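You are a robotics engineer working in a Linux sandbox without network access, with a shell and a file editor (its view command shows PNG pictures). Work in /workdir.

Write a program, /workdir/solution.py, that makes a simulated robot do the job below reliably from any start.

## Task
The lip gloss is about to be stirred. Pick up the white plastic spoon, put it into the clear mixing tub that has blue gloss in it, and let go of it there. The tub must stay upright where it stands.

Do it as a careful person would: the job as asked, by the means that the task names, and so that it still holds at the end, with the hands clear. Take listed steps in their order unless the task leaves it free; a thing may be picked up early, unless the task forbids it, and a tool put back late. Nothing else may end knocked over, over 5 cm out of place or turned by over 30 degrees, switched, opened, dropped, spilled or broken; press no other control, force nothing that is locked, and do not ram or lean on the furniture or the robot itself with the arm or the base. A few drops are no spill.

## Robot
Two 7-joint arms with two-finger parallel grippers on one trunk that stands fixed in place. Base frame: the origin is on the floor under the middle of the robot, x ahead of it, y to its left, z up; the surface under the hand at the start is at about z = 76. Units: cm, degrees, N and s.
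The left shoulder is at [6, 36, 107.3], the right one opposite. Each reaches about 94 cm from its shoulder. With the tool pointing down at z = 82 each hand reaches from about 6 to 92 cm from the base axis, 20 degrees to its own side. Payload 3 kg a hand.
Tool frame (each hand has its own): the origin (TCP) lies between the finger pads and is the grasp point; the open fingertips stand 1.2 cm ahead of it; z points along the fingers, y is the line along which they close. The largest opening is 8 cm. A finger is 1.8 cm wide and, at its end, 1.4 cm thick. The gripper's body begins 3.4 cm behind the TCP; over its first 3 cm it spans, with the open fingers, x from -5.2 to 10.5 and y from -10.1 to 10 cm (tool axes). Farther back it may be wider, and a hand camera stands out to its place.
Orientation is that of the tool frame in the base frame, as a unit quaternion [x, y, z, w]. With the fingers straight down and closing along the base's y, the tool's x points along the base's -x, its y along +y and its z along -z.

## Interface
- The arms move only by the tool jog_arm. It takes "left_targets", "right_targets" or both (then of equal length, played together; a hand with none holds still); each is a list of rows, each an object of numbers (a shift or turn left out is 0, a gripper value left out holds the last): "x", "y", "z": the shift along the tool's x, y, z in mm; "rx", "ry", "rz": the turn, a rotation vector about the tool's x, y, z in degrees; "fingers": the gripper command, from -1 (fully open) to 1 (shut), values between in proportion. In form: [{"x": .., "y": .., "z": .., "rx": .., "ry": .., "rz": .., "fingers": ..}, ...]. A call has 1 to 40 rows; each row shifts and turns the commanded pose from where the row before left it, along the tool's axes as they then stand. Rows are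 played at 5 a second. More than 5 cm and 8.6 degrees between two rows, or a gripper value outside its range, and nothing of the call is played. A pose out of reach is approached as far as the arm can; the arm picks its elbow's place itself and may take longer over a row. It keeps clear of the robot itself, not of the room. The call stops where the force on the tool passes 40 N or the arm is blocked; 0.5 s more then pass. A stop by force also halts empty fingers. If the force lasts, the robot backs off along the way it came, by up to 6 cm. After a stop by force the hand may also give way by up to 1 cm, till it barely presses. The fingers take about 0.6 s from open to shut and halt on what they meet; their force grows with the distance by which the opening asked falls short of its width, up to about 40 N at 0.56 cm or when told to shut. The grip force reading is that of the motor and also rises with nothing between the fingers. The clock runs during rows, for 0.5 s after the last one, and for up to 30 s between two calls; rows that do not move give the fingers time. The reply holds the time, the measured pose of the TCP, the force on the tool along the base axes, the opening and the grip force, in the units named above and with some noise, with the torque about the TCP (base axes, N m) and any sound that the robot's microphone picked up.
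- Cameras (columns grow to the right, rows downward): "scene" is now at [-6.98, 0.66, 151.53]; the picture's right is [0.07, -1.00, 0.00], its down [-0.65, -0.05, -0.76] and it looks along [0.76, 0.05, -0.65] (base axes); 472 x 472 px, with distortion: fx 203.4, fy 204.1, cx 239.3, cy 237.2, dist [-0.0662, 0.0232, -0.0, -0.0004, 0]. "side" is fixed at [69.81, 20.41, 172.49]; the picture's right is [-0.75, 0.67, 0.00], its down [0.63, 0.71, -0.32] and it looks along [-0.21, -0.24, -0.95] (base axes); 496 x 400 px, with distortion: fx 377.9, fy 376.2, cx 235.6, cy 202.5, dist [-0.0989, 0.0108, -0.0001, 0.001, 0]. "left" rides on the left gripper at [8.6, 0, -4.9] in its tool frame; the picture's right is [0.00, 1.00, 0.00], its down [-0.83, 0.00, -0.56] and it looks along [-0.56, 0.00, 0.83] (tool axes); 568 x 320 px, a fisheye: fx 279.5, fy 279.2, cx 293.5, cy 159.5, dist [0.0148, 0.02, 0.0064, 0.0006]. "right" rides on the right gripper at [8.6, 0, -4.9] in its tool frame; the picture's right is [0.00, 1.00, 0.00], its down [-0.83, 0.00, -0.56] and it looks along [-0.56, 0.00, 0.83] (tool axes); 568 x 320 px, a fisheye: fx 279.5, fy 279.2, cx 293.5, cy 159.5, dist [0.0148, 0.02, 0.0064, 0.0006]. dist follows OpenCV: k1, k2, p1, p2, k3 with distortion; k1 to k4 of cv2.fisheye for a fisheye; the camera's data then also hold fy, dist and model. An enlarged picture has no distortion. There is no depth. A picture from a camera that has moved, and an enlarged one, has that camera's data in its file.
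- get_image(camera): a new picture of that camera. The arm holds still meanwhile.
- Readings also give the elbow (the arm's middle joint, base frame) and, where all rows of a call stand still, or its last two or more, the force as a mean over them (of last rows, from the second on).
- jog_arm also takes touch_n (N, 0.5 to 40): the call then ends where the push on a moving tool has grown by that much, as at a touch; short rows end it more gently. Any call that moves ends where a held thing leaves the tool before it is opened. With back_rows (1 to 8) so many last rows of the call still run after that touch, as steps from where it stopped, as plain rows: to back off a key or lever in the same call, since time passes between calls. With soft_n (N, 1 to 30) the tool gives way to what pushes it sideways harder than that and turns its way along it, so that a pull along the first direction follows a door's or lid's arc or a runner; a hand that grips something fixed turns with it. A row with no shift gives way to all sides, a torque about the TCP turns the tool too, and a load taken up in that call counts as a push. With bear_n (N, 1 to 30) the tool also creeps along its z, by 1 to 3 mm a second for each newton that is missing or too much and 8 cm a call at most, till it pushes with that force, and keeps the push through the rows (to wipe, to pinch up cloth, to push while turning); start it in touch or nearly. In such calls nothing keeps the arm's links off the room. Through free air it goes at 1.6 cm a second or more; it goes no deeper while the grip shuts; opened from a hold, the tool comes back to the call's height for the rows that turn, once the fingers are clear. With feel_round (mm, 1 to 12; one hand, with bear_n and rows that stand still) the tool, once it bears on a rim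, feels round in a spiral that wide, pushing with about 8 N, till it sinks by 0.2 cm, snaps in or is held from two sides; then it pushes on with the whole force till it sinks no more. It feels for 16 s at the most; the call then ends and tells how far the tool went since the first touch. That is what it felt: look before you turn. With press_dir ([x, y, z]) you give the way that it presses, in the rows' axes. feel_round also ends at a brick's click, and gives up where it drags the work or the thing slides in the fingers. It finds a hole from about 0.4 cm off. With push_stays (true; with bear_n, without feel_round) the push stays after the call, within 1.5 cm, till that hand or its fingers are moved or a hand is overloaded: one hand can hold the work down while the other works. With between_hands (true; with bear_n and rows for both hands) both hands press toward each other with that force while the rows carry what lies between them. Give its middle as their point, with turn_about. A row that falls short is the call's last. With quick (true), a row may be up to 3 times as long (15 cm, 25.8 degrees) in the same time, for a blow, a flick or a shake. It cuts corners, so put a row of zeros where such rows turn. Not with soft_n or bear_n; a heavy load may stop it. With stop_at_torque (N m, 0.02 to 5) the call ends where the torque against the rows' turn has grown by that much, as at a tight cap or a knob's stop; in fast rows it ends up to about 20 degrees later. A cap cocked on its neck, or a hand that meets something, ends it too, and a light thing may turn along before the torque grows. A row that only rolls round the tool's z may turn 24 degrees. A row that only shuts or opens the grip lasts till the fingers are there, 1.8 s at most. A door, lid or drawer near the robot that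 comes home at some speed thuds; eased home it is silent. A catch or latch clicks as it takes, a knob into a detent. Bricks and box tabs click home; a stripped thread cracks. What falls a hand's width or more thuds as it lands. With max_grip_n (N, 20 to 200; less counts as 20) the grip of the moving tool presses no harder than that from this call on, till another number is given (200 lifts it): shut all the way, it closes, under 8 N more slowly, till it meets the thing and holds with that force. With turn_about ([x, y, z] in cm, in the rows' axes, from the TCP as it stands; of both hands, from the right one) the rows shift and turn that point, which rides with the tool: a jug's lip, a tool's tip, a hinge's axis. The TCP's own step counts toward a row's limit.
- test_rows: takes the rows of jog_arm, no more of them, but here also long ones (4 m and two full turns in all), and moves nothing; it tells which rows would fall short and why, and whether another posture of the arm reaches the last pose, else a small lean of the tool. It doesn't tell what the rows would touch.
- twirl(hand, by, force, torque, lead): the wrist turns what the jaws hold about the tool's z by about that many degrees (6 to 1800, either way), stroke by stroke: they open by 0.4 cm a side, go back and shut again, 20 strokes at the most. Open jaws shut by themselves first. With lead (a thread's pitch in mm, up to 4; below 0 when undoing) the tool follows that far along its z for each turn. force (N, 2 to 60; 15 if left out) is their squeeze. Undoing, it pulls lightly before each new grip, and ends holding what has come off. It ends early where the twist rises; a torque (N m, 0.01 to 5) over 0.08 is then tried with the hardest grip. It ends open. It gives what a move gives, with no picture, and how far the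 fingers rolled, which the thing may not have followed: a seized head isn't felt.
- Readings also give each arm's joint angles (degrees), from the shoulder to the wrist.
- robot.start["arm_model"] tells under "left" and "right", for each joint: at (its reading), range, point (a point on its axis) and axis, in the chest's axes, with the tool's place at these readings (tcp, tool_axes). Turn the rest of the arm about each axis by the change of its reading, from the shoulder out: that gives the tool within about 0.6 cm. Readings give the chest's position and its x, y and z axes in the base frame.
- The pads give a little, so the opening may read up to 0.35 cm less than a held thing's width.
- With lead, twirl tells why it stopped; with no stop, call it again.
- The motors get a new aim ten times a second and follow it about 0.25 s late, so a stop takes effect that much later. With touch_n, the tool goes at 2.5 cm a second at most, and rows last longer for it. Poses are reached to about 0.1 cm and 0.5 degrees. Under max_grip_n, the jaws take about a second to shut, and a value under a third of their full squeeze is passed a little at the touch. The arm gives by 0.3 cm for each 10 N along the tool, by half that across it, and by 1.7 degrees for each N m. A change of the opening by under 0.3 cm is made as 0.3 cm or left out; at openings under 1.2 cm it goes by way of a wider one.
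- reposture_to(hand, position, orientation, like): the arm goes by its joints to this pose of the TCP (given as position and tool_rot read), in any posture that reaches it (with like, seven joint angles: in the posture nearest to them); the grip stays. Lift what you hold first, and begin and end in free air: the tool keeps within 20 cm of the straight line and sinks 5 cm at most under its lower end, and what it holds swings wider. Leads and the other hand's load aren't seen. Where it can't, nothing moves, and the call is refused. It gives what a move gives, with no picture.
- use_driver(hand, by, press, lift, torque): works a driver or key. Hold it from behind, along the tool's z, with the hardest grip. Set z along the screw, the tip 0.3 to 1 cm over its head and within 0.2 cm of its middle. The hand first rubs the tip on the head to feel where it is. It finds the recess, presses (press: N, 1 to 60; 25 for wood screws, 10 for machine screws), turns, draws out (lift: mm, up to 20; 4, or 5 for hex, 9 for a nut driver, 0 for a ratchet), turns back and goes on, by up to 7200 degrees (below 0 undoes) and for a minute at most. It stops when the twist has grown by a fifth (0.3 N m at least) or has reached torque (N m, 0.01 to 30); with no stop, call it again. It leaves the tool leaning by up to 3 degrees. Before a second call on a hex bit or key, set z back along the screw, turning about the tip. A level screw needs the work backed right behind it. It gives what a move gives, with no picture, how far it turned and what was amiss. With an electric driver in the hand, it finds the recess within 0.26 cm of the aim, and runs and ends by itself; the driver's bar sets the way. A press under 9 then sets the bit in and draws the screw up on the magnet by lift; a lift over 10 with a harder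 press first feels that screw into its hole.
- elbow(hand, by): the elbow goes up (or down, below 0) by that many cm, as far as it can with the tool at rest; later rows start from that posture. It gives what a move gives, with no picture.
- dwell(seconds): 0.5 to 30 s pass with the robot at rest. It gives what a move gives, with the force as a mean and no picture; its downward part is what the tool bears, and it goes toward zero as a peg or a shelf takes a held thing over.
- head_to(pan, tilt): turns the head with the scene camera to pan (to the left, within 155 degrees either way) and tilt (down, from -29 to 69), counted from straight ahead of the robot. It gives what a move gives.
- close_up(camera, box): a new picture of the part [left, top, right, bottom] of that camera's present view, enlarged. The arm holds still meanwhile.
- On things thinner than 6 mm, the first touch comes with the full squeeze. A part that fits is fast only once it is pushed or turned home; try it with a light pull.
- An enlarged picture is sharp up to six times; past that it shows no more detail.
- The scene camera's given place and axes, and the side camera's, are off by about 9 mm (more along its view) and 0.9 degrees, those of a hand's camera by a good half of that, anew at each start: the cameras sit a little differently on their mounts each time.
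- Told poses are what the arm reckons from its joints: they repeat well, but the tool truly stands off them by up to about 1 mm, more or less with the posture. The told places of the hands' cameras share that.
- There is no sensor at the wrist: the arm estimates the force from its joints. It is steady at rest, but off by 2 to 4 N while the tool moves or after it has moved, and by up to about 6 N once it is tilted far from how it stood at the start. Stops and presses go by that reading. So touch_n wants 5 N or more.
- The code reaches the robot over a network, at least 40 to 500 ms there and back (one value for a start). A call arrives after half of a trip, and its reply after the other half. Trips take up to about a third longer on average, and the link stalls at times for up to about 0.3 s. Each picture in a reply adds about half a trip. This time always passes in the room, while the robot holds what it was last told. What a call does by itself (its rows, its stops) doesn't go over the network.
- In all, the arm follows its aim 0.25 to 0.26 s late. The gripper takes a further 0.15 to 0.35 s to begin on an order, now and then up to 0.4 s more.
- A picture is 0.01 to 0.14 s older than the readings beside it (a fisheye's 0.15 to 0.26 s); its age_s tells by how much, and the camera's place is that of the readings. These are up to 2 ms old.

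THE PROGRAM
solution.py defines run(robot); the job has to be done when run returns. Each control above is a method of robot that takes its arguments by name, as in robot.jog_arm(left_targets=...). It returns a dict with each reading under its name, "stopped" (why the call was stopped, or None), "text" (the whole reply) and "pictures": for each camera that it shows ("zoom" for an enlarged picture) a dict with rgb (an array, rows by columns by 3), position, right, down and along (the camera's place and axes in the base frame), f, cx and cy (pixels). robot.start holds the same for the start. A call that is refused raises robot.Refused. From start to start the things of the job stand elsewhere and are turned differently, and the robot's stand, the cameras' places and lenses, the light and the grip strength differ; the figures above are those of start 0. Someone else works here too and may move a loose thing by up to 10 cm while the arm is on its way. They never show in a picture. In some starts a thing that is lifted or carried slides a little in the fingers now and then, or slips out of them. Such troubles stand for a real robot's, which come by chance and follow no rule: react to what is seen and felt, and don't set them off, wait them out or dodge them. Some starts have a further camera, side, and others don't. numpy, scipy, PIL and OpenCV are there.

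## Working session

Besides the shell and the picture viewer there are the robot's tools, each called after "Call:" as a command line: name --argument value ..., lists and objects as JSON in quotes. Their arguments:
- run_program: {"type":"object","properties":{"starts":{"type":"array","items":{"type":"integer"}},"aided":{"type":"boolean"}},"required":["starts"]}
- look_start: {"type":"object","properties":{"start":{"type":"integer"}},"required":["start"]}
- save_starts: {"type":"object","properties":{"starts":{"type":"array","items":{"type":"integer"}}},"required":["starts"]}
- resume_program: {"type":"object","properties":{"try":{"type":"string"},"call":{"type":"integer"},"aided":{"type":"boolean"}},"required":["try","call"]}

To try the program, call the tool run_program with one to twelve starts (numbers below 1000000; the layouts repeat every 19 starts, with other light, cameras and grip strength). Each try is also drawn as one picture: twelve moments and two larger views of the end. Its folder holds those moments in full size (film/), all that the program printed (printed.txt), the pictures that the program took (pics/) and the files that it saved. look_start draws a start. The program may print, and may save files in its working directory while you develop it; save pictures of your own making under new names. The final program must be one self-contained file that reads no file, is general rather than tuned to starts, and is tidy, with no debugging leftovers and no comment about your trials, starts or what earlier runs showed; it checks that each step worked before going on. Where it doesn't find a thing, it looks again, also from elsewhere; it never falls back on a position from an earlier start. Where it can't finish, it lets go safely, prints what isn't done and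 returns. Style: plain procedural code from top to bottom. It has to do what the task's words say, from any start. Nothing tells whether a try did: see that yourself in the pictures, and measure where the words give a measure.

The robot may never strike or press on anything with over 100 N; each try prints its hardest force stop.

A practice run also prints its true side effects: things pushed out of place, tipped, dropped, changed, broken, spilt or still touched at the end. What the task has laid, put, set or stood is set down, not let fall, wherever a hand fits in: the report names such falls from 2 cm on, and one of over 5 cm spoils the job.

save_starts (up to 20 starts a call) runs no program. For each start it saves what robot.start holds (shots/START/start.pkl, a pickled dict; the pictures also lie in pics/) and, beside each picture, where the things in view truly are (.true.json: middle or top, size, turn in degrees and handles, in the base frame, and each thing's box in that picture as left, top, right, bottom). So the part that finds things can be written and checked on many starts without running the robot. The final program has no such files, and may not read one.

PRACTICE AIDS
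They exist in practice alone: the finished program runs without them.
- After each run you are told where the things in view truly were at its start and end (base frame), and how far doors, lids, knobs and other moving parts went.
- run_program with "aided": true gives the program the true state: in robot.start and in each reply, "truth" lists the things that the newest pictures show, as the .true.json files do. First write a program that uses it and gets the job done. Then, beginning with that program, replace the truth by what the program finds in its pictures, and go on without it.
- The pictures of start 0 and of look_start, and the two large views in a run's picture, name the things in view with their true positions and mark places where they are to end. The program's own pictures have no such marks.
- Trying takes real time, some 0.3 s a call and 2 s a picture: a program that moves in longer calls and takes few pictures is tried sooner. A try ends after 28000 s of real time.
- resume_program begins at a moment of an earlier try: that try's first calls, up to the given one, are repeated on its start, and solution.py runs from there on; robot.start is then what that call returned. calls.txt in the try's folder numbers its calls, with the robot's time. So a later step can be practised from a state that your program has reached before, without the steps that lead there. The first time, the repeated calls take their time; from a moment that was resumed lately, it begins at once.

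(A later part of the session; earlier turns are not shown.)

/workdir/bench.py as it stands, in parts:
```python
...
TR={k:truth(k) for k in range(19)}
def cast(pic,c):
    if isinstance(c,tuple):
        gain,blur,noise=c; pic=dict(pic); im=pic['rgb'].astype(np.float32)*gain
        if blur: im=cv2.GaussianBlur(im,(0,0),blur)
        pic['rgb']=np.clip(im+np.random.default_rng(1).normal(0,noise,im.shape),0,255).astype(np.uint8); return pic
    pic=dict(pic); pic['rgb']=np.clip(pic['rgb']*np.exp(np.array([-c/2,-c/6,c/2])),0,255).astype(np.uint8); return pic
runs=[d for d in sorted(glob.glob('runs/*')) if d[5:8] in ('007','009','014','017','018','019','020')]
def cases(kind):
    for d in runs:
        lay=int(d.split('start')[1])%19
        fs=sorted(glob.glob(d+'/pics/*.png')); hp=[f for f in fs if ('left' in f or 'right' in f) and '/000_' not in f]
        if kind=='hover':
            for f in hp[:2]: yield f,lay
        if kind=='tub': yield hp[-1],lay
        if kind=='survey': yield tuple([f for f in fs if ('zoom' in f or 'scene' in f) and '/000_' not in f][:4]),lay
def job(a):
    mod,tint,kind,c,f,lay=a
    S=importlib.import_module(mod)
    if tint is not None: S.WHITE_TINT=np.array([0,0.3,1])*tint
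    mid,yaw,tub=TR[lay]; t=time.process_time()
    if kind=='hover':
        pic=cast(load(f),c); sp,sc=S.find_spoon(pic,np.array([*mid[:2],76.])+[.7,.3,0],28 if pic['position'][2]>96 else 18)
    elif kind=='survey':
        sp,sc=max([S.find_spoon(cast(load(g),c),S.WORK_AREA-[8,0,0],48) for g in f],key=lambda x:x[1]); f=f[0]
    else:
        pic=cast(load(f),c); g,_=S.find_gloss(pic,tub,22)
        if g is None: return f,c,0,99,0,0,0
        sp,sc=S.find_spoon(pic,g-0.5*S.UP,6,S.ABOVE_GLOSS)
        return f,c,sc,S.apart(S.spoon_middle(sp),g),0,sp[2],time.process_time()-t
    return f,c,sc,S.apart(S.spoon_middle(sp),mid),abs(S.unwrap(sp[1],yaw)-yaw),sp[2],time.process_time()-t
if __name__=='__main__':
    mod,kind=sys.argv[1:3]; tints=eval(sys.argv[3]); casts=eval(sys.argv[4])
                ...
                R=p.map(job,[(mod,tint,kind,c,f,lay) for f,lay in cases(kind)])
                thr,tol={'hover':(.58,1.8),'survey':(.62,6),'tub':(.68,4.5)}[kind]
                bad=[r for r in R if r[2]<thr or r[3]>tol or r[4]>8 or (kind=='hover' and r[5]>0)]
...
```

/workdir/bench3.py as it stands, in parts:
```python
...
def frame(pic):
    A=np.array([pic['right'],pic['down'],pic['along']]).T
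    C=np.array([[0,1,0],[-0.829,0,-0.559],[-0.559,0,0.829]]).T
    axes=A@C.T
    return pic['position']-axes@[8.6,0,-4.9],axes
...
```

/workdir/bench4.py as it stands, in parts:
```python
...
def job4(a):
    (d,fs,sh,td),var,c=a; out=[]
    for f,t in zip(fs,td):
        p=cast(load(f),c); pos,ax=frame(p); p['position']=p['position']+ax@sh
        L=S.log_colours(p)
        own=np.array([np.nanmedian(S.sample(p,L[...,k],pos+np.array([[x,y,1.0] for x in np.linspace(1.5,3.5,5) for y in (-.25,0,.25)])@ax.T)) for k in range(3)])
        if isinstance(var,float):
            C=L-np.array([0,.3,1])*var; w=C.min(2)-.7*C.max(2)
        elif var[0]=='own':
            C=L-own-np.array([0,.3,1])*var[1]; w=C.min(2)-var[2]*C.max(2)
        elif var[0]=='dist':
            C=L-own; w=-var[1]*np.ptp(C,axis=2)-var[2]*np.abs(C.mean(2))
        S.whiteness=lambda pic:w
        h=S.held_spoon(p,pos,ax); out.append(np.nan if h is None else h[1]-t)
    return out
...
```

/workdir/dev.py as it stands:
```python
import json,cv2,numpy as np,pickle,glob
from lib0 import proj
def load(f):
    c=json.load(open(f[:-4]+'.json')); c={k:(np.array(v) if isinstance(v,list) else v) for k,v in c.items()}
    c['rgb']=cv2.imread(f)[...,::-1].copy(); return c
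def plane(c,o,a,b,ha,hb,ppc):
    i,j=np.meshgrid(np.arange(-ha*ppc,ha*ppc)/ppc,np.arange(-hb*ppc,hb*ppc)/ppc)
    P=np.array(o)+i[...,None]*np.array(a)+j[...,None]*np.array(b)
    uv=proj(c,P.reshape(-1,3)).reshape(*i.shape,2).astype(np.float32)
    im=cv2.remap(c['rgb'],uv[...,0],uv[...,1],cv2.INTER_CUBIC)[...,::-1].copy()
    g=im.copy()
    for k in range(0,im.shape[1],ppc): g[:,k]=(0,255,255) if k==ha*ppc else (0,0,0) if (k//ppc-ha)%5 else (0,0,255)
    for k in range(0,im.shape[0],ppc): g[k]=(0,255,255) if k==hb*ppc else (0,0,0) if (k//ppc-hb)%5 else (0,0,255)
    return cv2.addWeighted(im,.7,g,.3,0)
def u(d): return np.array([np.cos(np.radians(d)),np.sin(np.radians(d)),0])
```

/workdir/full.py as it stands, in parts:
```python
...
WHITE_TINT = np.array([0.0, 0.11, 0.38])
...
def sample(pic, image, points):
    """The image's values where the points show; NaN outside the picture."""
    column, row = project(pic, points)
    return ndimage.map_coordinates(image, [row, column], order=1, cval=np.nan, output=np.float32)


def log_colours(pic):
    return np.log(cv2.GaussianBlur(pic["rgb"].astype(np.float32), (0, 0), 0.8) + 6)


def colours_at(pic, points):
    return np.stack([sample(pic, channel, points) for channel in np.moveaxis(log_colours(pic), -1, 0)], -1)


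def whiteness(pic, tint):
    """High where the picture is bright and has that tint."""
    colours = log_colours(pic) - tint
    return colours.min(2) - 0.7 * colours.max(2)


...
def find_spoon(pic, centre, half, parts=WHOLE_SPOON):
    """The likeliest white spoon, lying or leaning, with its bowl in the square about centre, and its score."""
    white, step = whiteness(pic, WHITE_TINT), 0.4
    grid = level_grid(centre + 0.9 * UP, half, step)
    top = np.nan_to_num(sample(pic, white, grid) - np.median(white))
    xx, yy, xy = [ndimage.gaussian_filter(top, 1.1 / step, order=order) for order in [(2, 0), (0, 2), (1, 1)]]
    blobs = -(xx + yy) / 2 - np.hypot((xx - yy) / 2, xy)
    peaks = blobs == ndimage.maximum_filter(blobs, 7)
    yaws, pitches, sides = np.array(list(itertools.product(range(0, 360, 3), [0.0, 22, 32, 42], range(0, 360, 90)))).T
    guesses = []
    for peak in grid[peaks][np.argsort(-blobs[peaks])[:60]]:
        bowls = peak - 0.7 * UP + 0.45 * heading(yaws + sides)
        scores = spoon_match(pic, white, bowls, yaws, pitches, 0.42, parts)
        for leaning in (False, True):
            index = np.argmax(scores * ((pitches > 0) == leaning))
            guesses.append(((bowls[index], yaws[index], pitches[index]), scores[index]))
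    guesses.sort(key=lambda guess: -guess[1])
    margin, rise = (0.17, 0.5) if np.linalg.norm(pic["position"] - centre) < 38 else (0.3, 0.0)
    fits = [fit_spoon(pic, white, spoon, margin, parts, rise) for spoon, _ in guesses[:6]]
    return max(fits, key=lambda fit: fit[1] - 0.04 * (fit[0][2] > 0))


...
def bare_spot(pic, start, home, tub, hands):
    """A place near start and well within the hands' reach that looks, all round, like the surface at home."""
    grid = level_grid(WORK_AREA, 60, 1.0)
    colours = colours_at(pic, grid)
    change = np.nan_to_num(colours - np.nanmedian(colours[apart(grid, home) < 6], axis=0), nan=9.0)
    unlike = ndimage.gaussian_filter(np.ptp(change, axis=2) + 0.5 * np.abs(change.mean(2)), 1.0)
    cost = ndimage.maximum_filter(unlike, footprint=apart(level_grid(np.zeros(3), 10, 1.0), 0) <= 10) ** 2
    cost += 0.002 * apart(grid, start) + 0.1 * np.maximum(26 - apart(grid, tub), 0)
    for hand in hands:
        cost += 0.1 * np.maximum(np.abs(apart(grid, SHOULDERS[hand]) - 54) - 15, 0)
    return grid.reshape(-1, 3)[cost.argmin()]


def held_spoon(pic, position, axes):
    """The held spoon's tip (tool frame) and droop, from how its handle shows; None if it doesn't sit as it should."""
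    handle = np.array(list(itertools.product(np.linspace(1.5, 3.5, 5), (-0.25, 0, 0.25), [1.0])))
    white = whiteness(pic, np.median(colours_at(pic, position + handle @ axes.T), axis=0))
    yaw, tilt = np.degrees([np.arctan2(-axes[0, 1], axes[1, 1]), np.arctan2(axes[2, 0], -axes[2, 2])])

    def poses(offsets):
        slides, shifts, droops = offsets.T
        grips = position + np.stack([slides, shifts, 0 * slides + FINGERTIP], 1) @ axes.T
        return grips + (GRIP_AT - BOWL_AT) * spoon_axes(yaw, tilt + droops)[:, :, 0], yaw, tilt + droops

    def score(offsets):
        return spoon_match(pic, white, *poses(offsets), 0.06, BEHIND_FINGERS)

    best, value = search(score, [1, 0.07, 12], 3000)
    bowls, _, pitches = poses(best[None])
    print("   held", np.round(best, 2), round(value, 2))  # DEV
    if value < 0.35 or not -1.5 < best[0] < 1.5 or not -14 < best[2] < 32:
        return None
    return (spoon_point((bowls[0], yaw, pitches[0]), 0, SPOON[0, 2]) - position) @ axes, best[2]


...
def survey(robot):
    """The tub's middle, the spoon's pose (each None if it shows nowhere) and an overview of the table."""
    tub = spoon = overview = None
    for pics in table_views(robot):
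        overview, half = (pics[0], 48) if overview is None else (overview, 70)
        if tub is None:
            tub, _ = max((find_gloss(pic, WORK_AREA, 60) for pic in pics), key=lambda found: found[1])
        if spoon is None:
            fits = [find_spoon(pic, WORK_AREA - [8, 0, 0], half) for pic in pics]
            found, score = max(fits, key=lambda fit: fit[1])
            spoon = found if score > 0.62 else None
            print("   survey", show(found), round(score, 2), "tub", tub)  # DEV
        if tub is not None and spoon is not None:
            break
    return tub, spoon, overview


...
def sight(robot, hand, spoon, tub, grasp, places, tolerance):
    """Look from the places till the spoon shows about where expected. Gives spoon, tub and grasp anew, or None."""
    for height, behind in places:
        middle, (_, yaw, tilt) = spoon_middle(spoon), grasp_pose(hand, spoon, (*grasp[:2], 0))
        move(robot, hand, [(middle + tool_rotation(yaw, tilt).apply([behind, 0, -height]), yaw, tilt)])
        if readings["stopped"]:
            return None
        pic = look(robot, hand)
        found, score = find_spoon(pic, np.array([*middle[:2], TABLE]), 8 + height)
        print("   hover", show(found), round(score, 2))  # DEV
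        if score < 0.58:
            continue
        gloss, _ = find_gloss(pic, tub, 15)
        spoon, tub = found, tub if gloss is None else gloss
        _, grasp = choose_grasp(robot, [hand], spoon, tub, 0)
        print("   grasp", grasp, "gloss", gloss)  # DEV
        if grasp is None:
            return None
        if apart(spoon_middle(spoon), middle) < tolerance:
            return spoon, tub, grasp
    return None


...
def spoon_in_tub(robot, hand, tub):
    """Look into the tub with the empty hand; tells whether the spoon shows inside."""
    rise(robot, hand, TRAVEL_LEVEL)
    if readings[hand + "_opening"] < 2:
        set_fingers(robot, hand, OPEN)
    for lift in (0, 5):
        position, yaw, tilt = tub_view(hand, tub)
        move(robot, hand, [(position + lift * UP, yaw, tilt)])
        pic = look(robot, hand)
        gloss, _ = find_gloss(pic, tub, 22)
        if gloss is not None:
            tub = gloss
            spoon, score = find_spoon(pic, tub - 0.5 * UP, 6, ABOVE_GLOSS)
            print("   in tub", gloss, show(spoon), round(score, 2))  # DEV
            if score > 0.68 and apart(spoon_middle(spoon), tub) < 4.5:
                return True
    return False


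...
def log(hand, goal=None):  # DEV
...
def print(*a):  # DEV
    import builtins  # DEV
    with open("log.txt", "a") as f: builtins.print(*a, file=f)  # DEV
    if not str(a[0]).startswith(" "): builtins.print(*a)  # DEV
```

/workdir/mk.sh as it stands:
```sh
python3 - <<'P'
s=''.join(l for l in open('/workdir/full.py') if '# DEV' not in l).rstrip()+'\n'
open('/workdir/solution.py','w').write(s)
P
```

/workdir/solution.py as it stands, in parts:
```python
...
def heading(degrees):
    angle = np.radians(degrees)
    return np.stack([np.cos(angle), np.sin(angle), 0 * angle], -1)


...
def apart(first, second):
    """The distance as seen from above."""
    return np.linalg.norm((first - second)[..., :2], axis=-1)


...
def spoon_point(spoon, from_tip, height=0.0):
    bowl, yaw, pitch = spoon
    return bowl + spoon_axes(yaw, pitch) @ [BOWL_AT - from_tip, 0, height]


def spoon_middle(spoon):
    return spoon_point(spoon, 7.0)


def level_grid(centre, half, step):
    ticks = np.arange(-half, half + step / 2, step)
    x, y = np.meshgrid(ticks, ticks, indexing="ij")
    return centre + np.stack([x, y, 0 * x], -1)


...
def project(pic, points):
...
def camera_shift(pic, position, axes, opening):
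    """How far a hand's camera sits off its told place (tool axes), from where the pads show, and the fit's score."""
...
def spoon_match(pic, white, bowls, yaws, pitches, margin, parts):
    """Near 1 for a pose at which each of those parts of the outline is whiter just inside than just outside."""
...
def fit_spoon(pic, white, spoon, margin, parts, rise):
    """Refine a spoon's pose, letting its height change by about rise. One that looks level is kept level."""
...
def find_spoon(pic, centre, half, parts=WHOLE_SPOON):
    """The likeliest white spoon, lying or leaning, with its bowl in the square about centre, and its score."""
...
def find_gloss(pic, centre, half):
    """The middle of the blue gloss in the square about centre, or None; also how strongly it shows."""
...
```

View /workdir/v/b3.png

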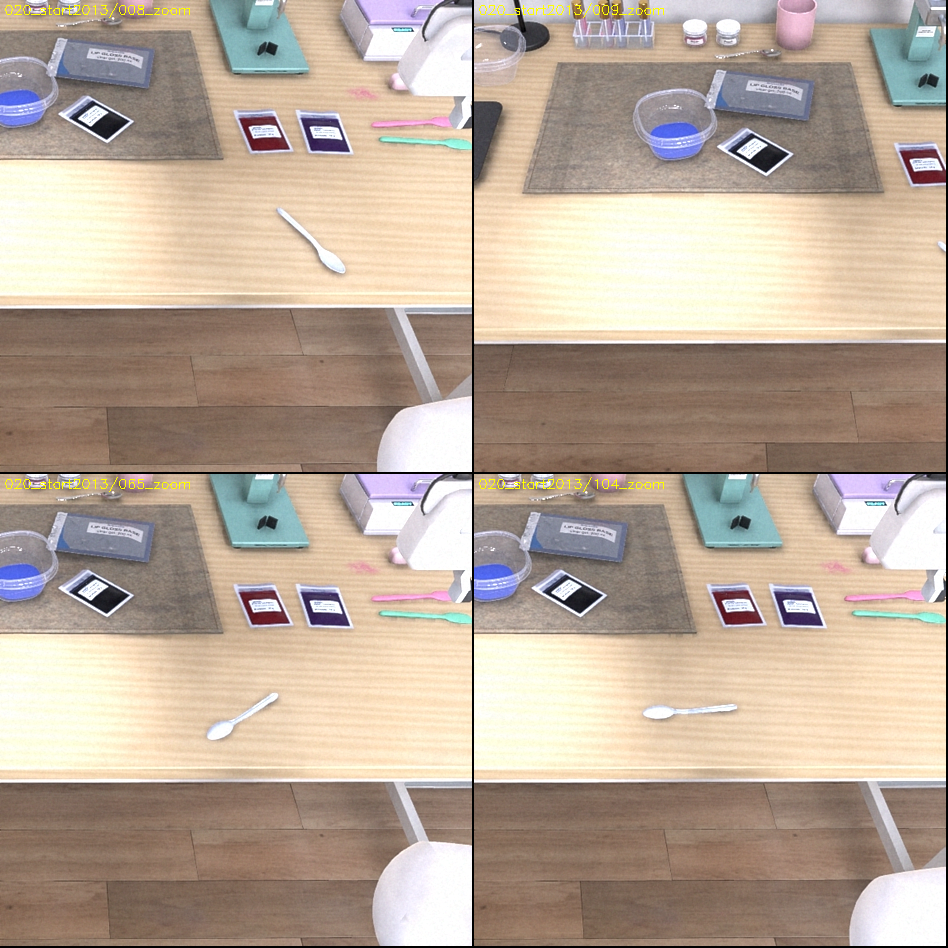

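```bash
cd /workdir && cat > bench6.py <<'E'
from bench import *
import solution as S, inspect
SRC=inspect.getsource(S.spoon_match)
def setup(scale,k,wmax=.7):
    exec(SRC.replace('/ 0.25','/ %r'%scale),S.__dict__)
    def whiteness(pic,tint):
        rgb=cv2.GaussianBlur(pic['rgb'].astype(np.float32),(0,0),.8)
        C=np.log(rgb+6)-k*np.log(275-rgb)-tint
        return C.min(2)-wmax*C.max(2)
    S.whiteness=whiteness
def paint(pic,sp):
    pts=np.array([S.spoon_point(sp,t,.5) for t in (0,14.2)])
    uv=np.stack(S.project(pic,pts),-1); m=np.zeros(pic['rgb'].shape[:2],np.uint8)
    if np.abs(uv).max()>3000: return pic
    w=int(pic['f']*4/np.linalg.norm(pic['position']-pts[0]))+2
    cv2.line(m,tuple(uv[0].astype(int).tolist()),tuple(uv[1].astype(int).tolist()),1,w)
    p=dict(pic); p['rgb']=cv2.inpaint(pic['rgb'],m,3,cv2.INPAINT_TELEA); return p
def job6(a):
    var,kind,fs,lay,neg=a; setup(*var); mid,yaw,_=TR[lay]
    fs=fs if kind=='survey' else [fs]
    pics=[load(f) for f in fs]; sp=(mid+4.6*S.heading(yaw),yaw,0.)
    m,r=(0.3,0.) if kind=='survey' else (0.17,.5)
    p=pics[0]; best=None
    for p in pics:
        w=S.whiteness(p,S.WHITE_TINT)
        G=S.level_grid(sp[0],4,.25).reshape(-1,3); sc=S.spoon_match(p,w,G,np.full(len(G),yaw),np.zeros(len(G)),.42,S.WHOLE_SPOON)
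        f=S.fit_spoon(p,w,(G[sc.argmax()],yaw,0.),m,S.WHOLE_SPOON,r)
        if best is None or f[1]>best[1]: best=(*f,p)
    out=[best[1]]
    for g in (1.3,1.6):
        p=cast(best[2],(g,0,0)); out.append(S.fit_spoon(p,S.whiteness(p,S.WHITE_TINT),best[0],m,S.WHOLE_SPOON,r)[1])
    for g in (1,1.4):
        out.append(max(S.find_spoon(cast(paint(p,best[0]),(g,0,0)),*((S.WORK_AREA-[8,0,0],48) if kind=='survey' else (np.array([*mid[:2],76.]),28)))[1] for p in pics[-3:]) if neg else np.nan)
    return out
if __name__=='__main__':
    kind=sys.argv[1]; C=[c for c in cases(kind) if '020_' not in str(c[0]) or (kind=='survey')]
    with Pool(2) as p:
        for var in eval(sys.argv[2]):
            A=np.array(p.map(job6,[(var,kind,f,lay,i%4==0) for i,(f,lay) in enumerate(C)],1))
            print(var,'true',*[np.round(np.percentile(A[:,i],[0,10,50]),2) for i in range(3)],'false',*[np.round(np.nanpercentile(A[:,i],[50,100]),2) for i in (3,4)],flush=True)
E
timeout 578 python3 bench6.py survey "[(.25,0),(.15,0),(.25,.3),(.3,.6),(.2,.3)]"
```

```text
(0.25, 0) true [0.74 0.88 0.91] [0.24 0.83 0.91] [0.04 0.67 0.86] false [0.56 0.58] [0.57 0.58]
(0.15, 0) true [0.92 0.98 0.99] [0.37 0.96 0.99] [0.06 0.86 0.97] false [0.69 0.71] [0.71 0.72]
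(0.25, 0.3) true [0.94 0.94 0.97] [0.65 0.96 0.98] [0.08 0.96 0.98] false [0.61 0.68] [0.64 0.7 ]
(0.3, 0.6) true [0.9  0.94 0.97] [0.79 0.96 0.98] [0.09 0.97 0.99] false [0.59 0.65] [0.66 0.72]
(0.2, 0.3) true [0.97 0.98 0.99] [0.74 0.98 0.99] [0.08 0.98 1.  ] false [0.66 0.71] [0.69 0.76]
```

```bash
cd /workdir && timeout 578 python3 bench6.py survey "[(.35,.45),(.35,.6),(.45,.6),(.5,1.)]"
```

```text
(0.35, 0.45) true [0.87 0.88 0.92] [0.64 0.91 0.96] [0.08 0.94 0.97] false [0.53 0.62] [0.6  0.65]
(0.35, 0.6) true [0.86 0.9  0.94] [0.74 0.93 0.97] [0.08 0.95 0.98] false [0.55 0.6 ] [0.62 0.67]
(0.45, 0.6) true [0.77 0.82 0.88] [0.64 0.86 0.92] [0.08 0.9  0.95] false [0.48 0.51] [0.54 0.6 ]
(0.5, 1.0) true [0.61 0.84 0.9 ] [0.73 0.87 0.93] [0.08 0.91 0.96] false [0.49 0.59] [0.55 0.66]
```

```bash
cd /workdir && timeout 578 python3 bench6.py hover "[(.25,0),(.3,.3),(.35,.45),(.35,.6),(.5,1.)]"
```

```text
(0.25, 0) true [0.56 0.77 0.87] [0.56 0.75 0.86] [0.26 0.69 0.85] false [0.32 0.41] [0.33 0.42]
(0.3, 0.3) true [0.58 0.78 0.87] [0.63 0.81 0.9 ] [0.56 0.84 0.93] false [0.31 0.42] [0.36 0.48]
(0.35, 0.45) true [0.57 0.75 0.85] [0.63 0.8  0.89] [0.6  0.85 0.93] false [0.29 0.4 ] [0.34 0.42]
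(0.35, 0.6) true [0.6  0.78 0.87] [0.66 0.82 0.92] [0.66 0.87 0.95] false [0.32 0.39] [0.34 0.45]
(0.5, 1.0) true [0.56 0.69 0.81] [0.36 0.76 0.86] [0.51 0.79 0.9 ] false [0.3  0.35] [0.34 0.41]
```

```bash
cd /workdir && cp full.py full_v3.py && cp solution.py old3.py && python3 - <<'E'
s=open('full.py').read()
def rep(a,b):
    global s
    assert s.count(a)==1,a
    s=s.replace(a,b)
rep('''def log_colours(pic):
    return np.log(cv2.GaussianBlur(pic["rgb"].astype(np.float32), (0, 0), 0.8) + 6)


def colours_at(pic, points):
    return np.stack([sample(pic, channel, points) for channel in np.moveaxis(log_colours(pic), -1, 0)], -1)


def whiteness(pic, tint):
    """High where the picture is bright and has that tint."""
    colours = log_colours(pic) - tint
    return colours.min(2) - 0.7 * colours.max(2)
''','''def colours_at(pic, colours, points):
    return np.stack([sample(pic, channel, points) for channel in np.moveaxis(colours, -1, 0)], -1)


def log_colours(pic, stretch=0.0):
    """Log red, green and blue; stretch spreads out the highlights, which a camera squeezes together."""
    rgb = cv2.GaussianBlur(pic["rgb"].astype(np.float32), (0, 0), 0.8)
    return np.log(rgb + 6) - stretch * np.log(275 - rgb)


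def whiteness(colours, tint):
    """High where the colours are bright and have that tint."""
    return (colours - tint).min(2) - 0.7 * (colours - tint).max(2)
''')
rep('white, step = whiteness(pic, WHITE_TINT), 0.4','white, step = whiteness(log_colours(pic, 0.6), WHITE_TINT) / 1.4, 0.4')
rep('colours = colours_at(pic, grid)','colours = colours_at(pic, log_colours(pic), grid)')
rep('''    white = whiteness(pic, np.median(colours_at(pic, position + handle @ axes.T), axis=0))
''','''    colours = log_colours(pic)
    white = whiteness(colours, np.median(colours_at(pic, colours, position + handle @ axes.T), axis=0))
''')
rep('score > 0.62','score > 0.7')
rep('score < 0.58','score < 0.55')
open('full.py','w').write(s)
E
sh mk.sh; sed -i "s/'hover':(.58,1.8),'survey':(.62,6)/'hover':(.55,1.8),'survey':(.7,6)/; s/,'018','019','020')/,'018','019')/" bench.py
timeout 570 python3 bench.py solution hover "[None]" "[0,-0.2,0.2,(0.45,0,3),(1.5,0,0),(1,1.3,0)]"; timeout 300 python3 bench.py solution tub "[None]" "[0,-0.2,0.2,(0.45,0,3),(1.5,0,0),(1,1.3,0)]"
```

```text
hover tint None cast 0 n 78 bad 1 score [0.27 0.76 0.87] t 1.12
      017_start2001/pics/014_left.png [ 0.27 25.76 77.05 41.09]
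hover tint None cast -0.2 n 78 bad 0 score [0.7  0.76 0.87] t 1.15
hover tint None cast 0.2 n 78 bad 21 score [0.15 0.23 0.74] t 1.2
      007_start21/pics/014_left.png [ 0.36 19.96  0.97 34.16]
      007_start22/pics/014_left.png [ 0.28 31.02  6.35 26.53]
      007_start26/pics/019_left.png [ 0.3  12.85 21.84 25.88]
      007_start27/pics/014_left.png [ 0.26 29.01 41.45 28.67]
hover tint None cast (0.45, 0, 3) n 78 bad 1 score [0.55 0.66 0.78] t 1.14
      009_start18/pics/020_right.png [0.55 0.62 0.04 0.  ]
hover tint None cast (1.5, 0, 0) n 78 bad 1 score [0.41 0.84 0.94] t 1.13
      017_start2001/pics/017_left.png [ 0.41  3.1   2.51 39.22]
hover tint None cast (1, 1.3, 0) n 78 bad 1 score [0.25 0.7  0.81] t 1.2
      017_start2001/pics/014_left.png [ 0.25 25.9  76.06 40.1 ]
tub tint None cast 0 n 39 bad 0 score [0.77 0.84 0.9 ] t 0.53
tub tint None cast -0.2 n 39 bad 0 score [0.69 0.76 0.85] t 0.55
tub tint None cast 0.2 n 39 bad 12 score [0.37 0.48 0.75] t 0.52
      007_start21/pics/040_left.png [ 0.65  2.49  0.   46.66]
      007_start22/pics/039_left.png [ 0.52  1.9   0.   48.07]
      009_start12/pics/041_left.png [ 0.37  3.76  0.   15.78]
      009_start13/pics/040_left.png [ 0.59  3.05  0.   34.09]
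tub tint None cast (0.45, 0, 3) n 39 bad 0 score [0.69 0.75 0.82] t 0.53
tub tint None cast (1.5, 0, 0) n 39 bad 1 score [0.65 0.84 0.94] t 0.53
      017_start2001/pics/094_left.png [ 0.65  2.42  0.   46.9 ]
tub tint None cast (1, 1.3, 0) n 39 bad 0 score [0.71 0.79 0.86] t 0.52
```

```bash
cd /workdir && timeout 578 python3 bench.py solution survey "[None]" "[0,-0.2,0.2,(0.45,0,3),(1.5,0,0),(1,1.3,0)]"
```

```text
survey tint None cast 0 n 39 bad 0 score [0.86 0.9  0.94] t 4.16
survey tint None cast -0.2 n 39 bad 0 score [0.86 0.87 0.92] t 4.69
survey tint None cast 0.2 n 39 bad 10 score [0.35 0.48 0.8 ] t 4.87
      007_start27/pics/007_scene.png [ 0.49 45.89 70.63 36.99]
      009_start10/pics/007_scene.png [  0.54  23.09 101.55  36.46]
      009_start12/pics/007_scene.png [ 0.49 19.68 13.09 40.82]
      014_start1004/pics/007_scene.png [0.62 2.13 0.5  0.  ]
survey tint None cast (0.45, 0, 3) n 39 bad 0 score [0.79 0.8  0.86] t 5.05
survey tint None cast (1.5, 0, 0) n 39 bad 0 score [0.92 0.95 0.98] t 5.0
```

```bash
cd /workdir && pkill -f bench.py; cp full_v3.py full.py && sh mk.sh && python3 - <<'E'
s=open('bench6.py').read()
s=s.replace('''        C=np.log(rgb+6)-k*np.log(275-rgb)-tint
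        return C.min(2)-wmax*C.max(2)''','''        C=np.log(rgb+6)-tint
        return C.min(2)-wmax*C.max(2)-k*np.log(275-rgb.min(2))''')
s=s.replace('''    for g in (1.3,1.6):
        p=cast(best[2],(g,0,0));''','''    for g in ((1.3,0,0),0.2):
        p=cast(best[2],g);''')
s=s.replace("if __name__","runs+=sorted(glob.glob('runs/020_start2013'))\nif __name__")
open('bench6.py','w').write(s)
E
timeout 570 python3 bench6.py survey "[(.25,0),(.25,.15),(.3,.3),(.35,.45)]"
```

```text
(0.25, 0) true [0.74 0.89 0.92] [0.24 0.85 0.91] [0.56 0.89 0.91] false [0.57 0.58] [0.57 0.58]
(0.25, 0.15) true [0.89 0.92 0.95] [0.49 0.94 0.96] [0.68 0.91 0.93] false [0.59 0.63] [0.61 0.65]
(0.3, 0.3) true [0.89 0.9  0.93] [0.59 0.93 0.96] [0.65 0.87 0.91] false [0.55 0.59] [0.63 0.69]
(0.35, 0.45) true [0.87 0.88 0.92] [0.65 0.92 0.95] [0.62 0.84 0.88] false [0.54 0.59] [0.64 0.72]
```

```bash
cd /workdir && timeout 578 python3 bench6.py hover "[(.25,0),(.25,.15),(.3,.3),(.35,.45)]"
```

```text
(0.25, 0) true [0.56 0.77 0.87] [0.56 0.75 0.86] [0.56 0.74 0.86] false [0.32 0.41] [0.33 0.42]
(0.25, 0.15) true [0.58 0.79 0.88] [0.59 0.8  0.9 ] [0.56 0.75 0.87] false [0.35 0.43] [0.38 0.46]
(0.3, 0.3) true [0.55 0.75 0.85] [0.57 0.77 0.88] [0.53 0.7  0.81] false [0.34 0.4 ] [0.4  0.45]
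(0.35, 0.45) true [0.53 0.71 0.82] [0.55 0.75 0.85] [0.49 0.64 0.77] false [0.33 0.44] [0.4  0.48]
```

```bash
cd /workdir && python3 - <<'E'
s=open('full.py').read()
def rep(a,b):
    global s
    assert s.count(a)==1,a
    s=s.replace(a,b)
rep('''    """High where the picture is bright and has that tint."""
    colours = log_colours(pic) - tint
    return colours.min(2) - 0.7 * colours.max(2)
''','''    """High where the picture is bright and has that tint. Highlights, which a camera squeezes, are spread out."""
    colours = log_colours(pic)
    highlights = -0.15 * np.log(281 - np.exp(colours.min(2)))
    return (colours - tint).min(2) - 0.7 * (colours - tint).max(2) + highlights
''')
rep('score > 0.62','score > 0.68')
rep('score < 0.58','score < 0.55')
open('full.py','w').write(s)
s=open('bench4.py').read()
s=s.replace("        if isinstance(var,float):","        if var is None:\n            h=S.held_spoon(p,pos,ax); out.append(np.nan if h is None else h[1]-t); continue\n        if isinstance(var,float):")
open('bench4.py','w').write(s)
E
sh mk.sh; sed -i "s/'survey':(.7,6)/'survey':(.68,6)/" bench.py
timeout 400 python3 bench.py solution hover "[None]" "[0,-0.2,0.2,(0.45,0,3),(1.5,0,0)]"; timeout 170 python3 bench.py solution tub "[None]" "[0,-0.2,0.2,(0.45,0,3),(1.5,0,0),(1,1.3,0)]"
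```

```text
hover tint None cast 0 n 78 bad 0 score [0.7  0.79 0.89] t 1.47
hover tint None cast -0.2 n 78 bad 0 score [0.7  0.8  0.89] t 1.47
hover tint None cast 0.2 n 78 bad 0 score [0.68 0.72 0.86] t 1.43
hover tint None cast (0.45, 0, 3) n 78 bad 0 score [0.62 0.76 0.86] t 1.31
hover tint None cast (1.5, 0, 0) n 78 bad 0 score [0.7  0.75 0.9 ] t 1.4
tub tint None cast 0 n 39 bad 0 score [0.84 0.88 0.91] t 0.55
tub tint None cast -0.2 n 39 bad 0 score [0.82 0.85 0.91] t 0.57
tub tint None cast 0.2 n 39 bad 0 score [0.84 0.86 0.91] t 0.54
tub tint None cast (0.45, 0, 3) n 39 bad 0 score [0.78 0.83 0.88] t 0.59
tub tint None cast (1.5, 0, 0) n 39 bad 0 score [0.9  0.91 0.94] t 0.67
tub tint None cast (1, 1.3, 0) n 39 bad 0 score [0.79 0.85 0.88] t 0.6
```

```bash
cd /workdir && timeout 200 python3 bench4.py "[None]" "[0,(1.4,0,0),(0.5,0,3)]"; timeout 370 python3 bench.py solution survey "[None]" "[0,0.15,(0.45,0,3)]"
```

```text
true [ 0.  0.  0.  0.  0.  0.  0.  0.  0.  0.  0.  1.  1.  1.  1.  1.  1.  1.
  1.  1.  1.  2.  2.  2.  2.  5. 10. 15. 25.]
None 0 none [0 0] view [-7.6 -4.5 -0.6  4.6  8.3] pre [-5.3 -3.5 -0.3  3.   7.4]
None (1.4, 0, 0) none [0 0] view [-7.7 -3.5 -0.3  4.3  8.3] pre [-5.3 -3.7 -0.8  3.1  7.6]
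None (0.5, 0, 3) none [0 0] view [-6.4 -3.5 -0.3  3.6  6.5] pre [-4.6 -2.8 -0.2  3.8  4. ]
survey tint None cast 0 n 39 bad 0 score [0.91 0.92 0.95] t 4.62
survey tint None cast 0.15 n 39 bad 0 score [0.88 0.91 0.94] t 4.64
survey tint None cast (0.45, 0, 3) n 39 bad 0 score [0.88 0.88 0.92] t 4.59
```

```bash
cd /workdir && cat > bench7.py <<'E'
from bench import *
from bench3 import frame
import solution as S
def job7(a):
    f,lay=a; p=load(f); pos,ax=frame(p)
    tilt=np.degrees(np.arctan2(ax[2,0],-ax[2,2]))
    if abs(tilt-30)>1.5 or pos[2]<92 or S.apart(pos,TR[lay][2])>6: return None
    if max(S.camera_shift(p,pos,ax,o)[1] for o in (3.2,2.6))<0.6: return None
    g,_=S.find_gloss(p,TR[lay][2],22)
    if g is None: return f,-1,0,0
    sp,sc=S.find_spoon(p,g-.5*S.UP,6,S.ABOVE_GLOSS)
    return f,round(sc,2),round(S.apart(S.spoon_middle(sp),g),1),round(sp[2])
if __name__=='__main__':
    J=[(f,int(d.split('start')[1])%19) for d in sorted(glob.glob('runs/01[0-3]*')+glob.glob('runs/00[78]*')) for f in sorted(glob.glob(d+'/pics/*_left.png')) if '/000_' not in f]
    with Pool(2) as p: R=[r for r in p.map(job7,J,4) if r]
    R.sort(key=lambda r:r[1]); pickle.dump(R,open('v/neg.pkl','wb'))
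    print(len(R),[r[1:] for r in R if r[1]<.84])
E
timeout 570 python3 bench7.py | sed 's/np.float[0-9]*//g; s/[()]//g' | cut -c1-1500
```

```text
78 [0.27, 6.9, 52, 0.3, 7.7, 45, 0.32, 7.5, 32, 0.32, 10.4, 0, 0.33, 5.7, 52, 0.34, 7.8, 46, 0.36, 7.2, 35, 0.39, 12.1, 0, 0.43, 10.7, 0, 0.45, 10.8, 0, 0.46, 10.0, 36, 0.46, 5.3, 0, 0.46, 11.3, 0, 0.46, 11.5, 0, 0.46, 10.7, 0, 0.47, 11.4, 0, 0.47, 11.4, 0, 0.47, 11.3, 0, 0.47, 11.4, 0, 0.47, 11.4, 0, 0.48, 11.5, 0, 0.48, 11.4, 0, 0.49, 11.5, 0, 0.49, 11.5, 0, 0.49, 11.5, 0, 0.49, 11.3, 0, 0.49, 8.8, 0, 0.5, 11.3, 0, 0.5, 11.3, 0, 0.51, 11.5, 0, 0.51, 11.3, 0, 0.51, 11.6, 0, 0.52, 9.9, 0, 0.52, 11.8, 0, 0.54, 11.8, 0, 0.55, 11.8, 0, 0.56, 8.2, 35, 0.56, 7.9, 56, 0.58, 8.1, 31, 0.58, 11.6, 0, 0.59, 7.6, 44, 0.6, 7.4, 57, 0.6, 8.2, 32, 0.64, 8.0, 38, 0.65, 9.6, 37, 0.67, 8.4, 56]
```

```bash
cd /workdir && cat exp_drop.py
```

```text
_put_in = put_in
_done = []


def put_in(robot, hand, tub):
    if _done:
        return _put_in(robot, hand, tub)
    _done.append(1)
    rng = np.random.default_rng()
    position, yaw, _ = tub_view(hand, tub)
    a, b = (position + 20 * heading(yaw) - 2 * UP, yaw, 0.0), tub_view(hand, tub)
    share = rng.uniform(0.6, 1.25)
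    goal = (a[0] + share * (b[0] - a[0]), yaw, 30 * share)
    print("   DROP share", round(share, 2))
    if carry(robot, hand, tub, [a, goal]):
        set_fingers(robot, hand, 2.0)
        robot.dwell(seconds=1)
        set_fingers(robot, hand, 0)
    return tub
```

```bash
cd /workdir && cat full.py exp_drop.py > solution.py; python3 -c "import solution"
```

```text
(no output)
```

Call:
run_program --starts '[2020,2021,2023,2024,2025,2026]' --aided true

```text
start 2020: the program ran to its end; ended at 367 s after 253 calls; force stops 0; side effects: towel was pushed out of place; picture: runs/021_start2020/film.png
truly, at the start (base frame, cm): plastic spoon middle [57.9, 21.6, 76.2], turned 98.0 degrees; mixing tub middle [81.0, 25.0, 79.9], turned -76.0 degrees; kitchen scale tare button middle [72.4, 60.5, 77.9], slid to -0.0 (shut 0.0, open 0.2)
truly, at the end (base frame, cm): plastic spoon middle [56.4, 13.5, 76.2], turned -12.0 degrees; mixing tub middle [69.8, 21.1, 80.2], turned -48.0 degrees; alcohol spray trigger middle [71.9, -63.5, 94.0], turned to -0.0 degrees (shut 0.0, open 20.0)
truly, parts that move: kitchen scale tare button slides from 0 (shut) to 2 (open) mm: -0 at the start, -0 to -0 on the way, -0 at the end; alcohol spray trigger turns from 0 (shut) to 20 (open) degrees: -0 at the start, -0 to -0 on the way, -0 at the end; blue pouch zip turns from 0 (shut) to 70 (open) degrees: -0 at the start, -0 to -0 on the way, -0 at the end; red pouch zip turns from 0 (shut) to 70 (open) degrees: -0 at the start, -0 to -0 on the way, -0 at the end
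Not done: the spoon is not in the tub; the spoon could not be brought there.

start 2021: the program ran to its end; ended at 236 s after 131 calls; force stops 0; side effects: tub tipped; tub was pushed out of place; pigment blue was pushed out of place; towel was pushed out of place; spoon was dropped, not set down; plastic spoon was let fall 9 cm into its place; picture: runs/021_start2021/film.png
truly, at the start (base frame, cm): plastic spoon middle [42.3, -20.2, 76.2], turned 113.0 degrees; mixing tub middle [76.0, 15.0, 79.9], turned -76.0 degrees; pigment pouch middle [71.1, -28.1, 76.3], turned -86.0 degrees; blue pouch zip middle [76.7, 4.2, 76.8], turned to -0.0 degrees (shut 0.0, open 70.0); pigment pouch middle [73.9, 1.1, 76.8], turned -42.0 degrees; pigment pouch middle [70.8, -38.8, 76.3], turned -93.0 degrees; red pouch zip middle [75.3, -27.8, 76.3], turned to -0.0 degrees (shut 0.0, open 70.0); work towel middle [82.8, 10.0, 76.3], its own corners [[63.8, 40.1, 76.3], [63.8, -19.9, 76.3], [101.9, -20.0, 76.3], [101.8, 40.0, 76.3]], 100% lying open; purple pouch zip middle [75.0, -39.0, 76.3], turned to -0.0 degrees (shut 0.0, open 70.0); filler lever middle [93.9, -40.1, 97.9], turned to -0.0 degrees (shut 0.0, open 50.0)
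truly, at the end (base frame, cm): plastic spoon middle [56.3, 23.4, 79.4], turned -173.0 degrees; mixing tub middle [67.1, 24.4, 82.6], turned -9.0 degrees
truly, parts that move: blue pouch zip turns from 0 (shut) to 70 (open) degrees: -0 at the start, -0 to -0 on the way, -0 at the end; red pouch zip turns from 0 (shut) to 70 (open) degrees: -0 at the start, -0 to -0 on the way, -0 at the end; purple pouch zip turns from 0 (shut) to 70 (open) degrees: -0 at the start, -0 to -0 on the way, -0 at the end; filler lever turns from 0 (shut) to 50 (open) degrees: -0 at the start, -0 to -0 on the way, -0 at the end; kitchen scale tare button slides from 0 (shut) to 2 (open) mm: -0 at the start, -0 to -0 on the way, -0 at the end
The spoon slipped out of the fingers.
Not done: the spoon is not in the tub; neither hand can get at the spoon.

start 2023: the program ran to its end; ended at 191 s after 96 calls; force stops 1, the hardest at 40 N; side effects: none; picture: runs/021_start2023/film.png
truly, at the start (base frame, cm): plastic spoon middle [55.8, -7.9, 76.2], turned -82.0 degrees; mixing tub middle [76.0, 10.0, 79.9], turned -76.0 degrees; pigment pouch middle [71.1, -33.1, 76.3], turned -86.0 degrees
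truly, at the end (base frame, cm): plastic spoon middle [74.6, 10.5, 80.4], turned 160.0 degrees; mixing tub middle [72.3, 11.3, 79.9], turned -70.0 degrees
truly, parts that move: blue pouch zip turns from 0 (shut) to 70 (open) degrees: -0 at the start, -0 to -0 on the way, -0 at the end; red pouch zip turns from 0 (shut) to 70 (open) degrees: -0 at the start, -0 to -0 on the way, -0 at the end; purple pouch zip turns from 0 (shut) to 70 (open) degrees: -0 at the start, -0 to -0 on the way, -0 at the end; kitchen scale tare button slides from 0 (shut) to 2 (open) mm: -0 at the start, -0 to -0 on the way, -0 at the end
Done: the spoon is in the tub.

start 2024: the program ran to its end; ended at 61 s after 32 calls; force stops 0; side effects: spoon was dropped, not set down; plastic spoon was let fall 9 cm into its place; picture: runs/021_start2024/film.png
truly, at the start (base frame, cm): plastic spoon middle [63.6, -9.1, 76.2], turned -118.0 degrees; mixing tub middle [81.0, 10.0, 79.9], turned -76.0 degrees; kitchen scale tare button middle [72.4, 45.5, 77.9], slid to -0.0 (shut 0.0, open 0.2); pigment pouch middle [76.1, -33.1, 76.3], turned -86.0 degrees; pigment pouch middle [78.9, -4.0, 76.8], turned -42.0 degrees; red pouch zip middle [80.2, -32.8, 76.3], turned to -0.0 degrees (shut 0.0, open 70.0); pigment pouch middle [75.8, -43.8, 76.3], turned -93.0 degrees; blue pouch zip middle [81.7, -0.9, 76.8], turned to -0.0 degrees (shut 0.0, open 70.0)
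truly, at the end (base frame, cm): plastic spoon middle [82.8, 11.1, 80.2], turned 170.0 degrees; mixing tub middle [81.0, 10.0, 79.9], turned -76.0 degrees
truly, parts that move: kitchen scale tare button slides from 0 (shut) to 2 (open) mm: -0 at the start, -0 to -0 on the way, -0 at the end; red pouch zip turns from 0 (shut) to 70 (open) degrees: -0 at the start, -0 to -0 on the way, -0 at the end; blue pouch zip turns from 0 (shut) to 70 (open) degrees: -0 at the start, -0 to -0 on the way, -0 at the end; purple pouch zip turns from 0 (shut) to 70 (open) degrees: -0 at the start, -0 to -0 on the way, -0 at the end
Done: the spoon is in the tub.

start 2025: the program ran to its end; ended at 63 s after 33 calls; force stops 0; side effects: spoon was dropped, not set down; plastic spoon was let fall 10 cm into its place; picture: runs/021_start2025/film.png
truly, at the start (base frame, cm): plastic spoon middle [38.4, -5.9, 76.2], turned -74.0 degrees; mixing tub middle [71.0, 10.0, 79.9], turned -76.0 degrees; kitchen scale tare button middle [62.4, 45.5, 77.9], slid to -0.0 (shut 0.0, open 0.2); pigment pouch middle [66.1, -33.1, 76.3], turned -86.0 degrees
truly, at the end (base frame, cm): plastic spoon middle [72.7, 9.2, 80.2], turned 143.0 degrees; mixing tub middle [71.1, 10.0, 79.9], turned -76.0 degrees; kitchen scale tare button middle [62.4, 45.5, 77.9], slid to -0.0 (shut 0.0, open 0.2); pigment pouch middle [65.8, -43.8, 76.3], turned -93.0 degrees
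truly, parts that move: kitchen scale tare button slides from 0 (shut) to 2 (open) mm: -0 at the start, -0 to -0 on the way, -0 at the end; blue pouch zip turns from 0 (shut) to 70 (open) degrees: -0 at the start, -0 to -0 on the way, -0 at the end; red pouch zip turns from 0 (shut) to 70 (open) degrees: -0 at the start, -0 to -0 on the way, -0 at the end
Done: the spoon is in the tub.

start 2026: the program ran to its end; ended at 93 s after 54 calls; force stops 0; side effects: spoon was dropped, not set down; plastic spoon was let fall 11 cm into its place; picture: runs/021_start2026/film.png
truly, at the start (base frame, cm): plastic spoon middle [52.2, -6.6, 76.2], turned 11.0 degrees; mixing tub middle [81.0, 15.0, 79.9], turned -76.0 degrees; pigment pouch middle [76.1, -28.1, 76.3], turned -86.0 degrees
truly, at the end (base frame, cm): plastic spoon middle [82.7, 14.2, 80.2], turned 162.0 degrees; mixing tub middle [81.0, 15.0, 79.9], turned -76.0 degrees
truly, parts that move: blue pouch zip turns from 0 (shut) to 70 (open) degrees: -0 at the start, -0 to -0 on the way, -0 at the end; red pouch zip turns from 0 (shut) to 70 (open) degrees: -0 at the start, -0 to -0 on the way, -0 at the end; purple pouch zip turns from 0 (shut) to 70 (open) degrees: -0 at the start, -0 to -0 on the way, -0 at the end; kitchen scale tare button slides from 0 (shut) to 2 (open) mm: -0 at the start, -0 to -0 on the way, -0 at the end
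The spoon slipped out of the fingers.
Done: the spoon is in the tub.
```

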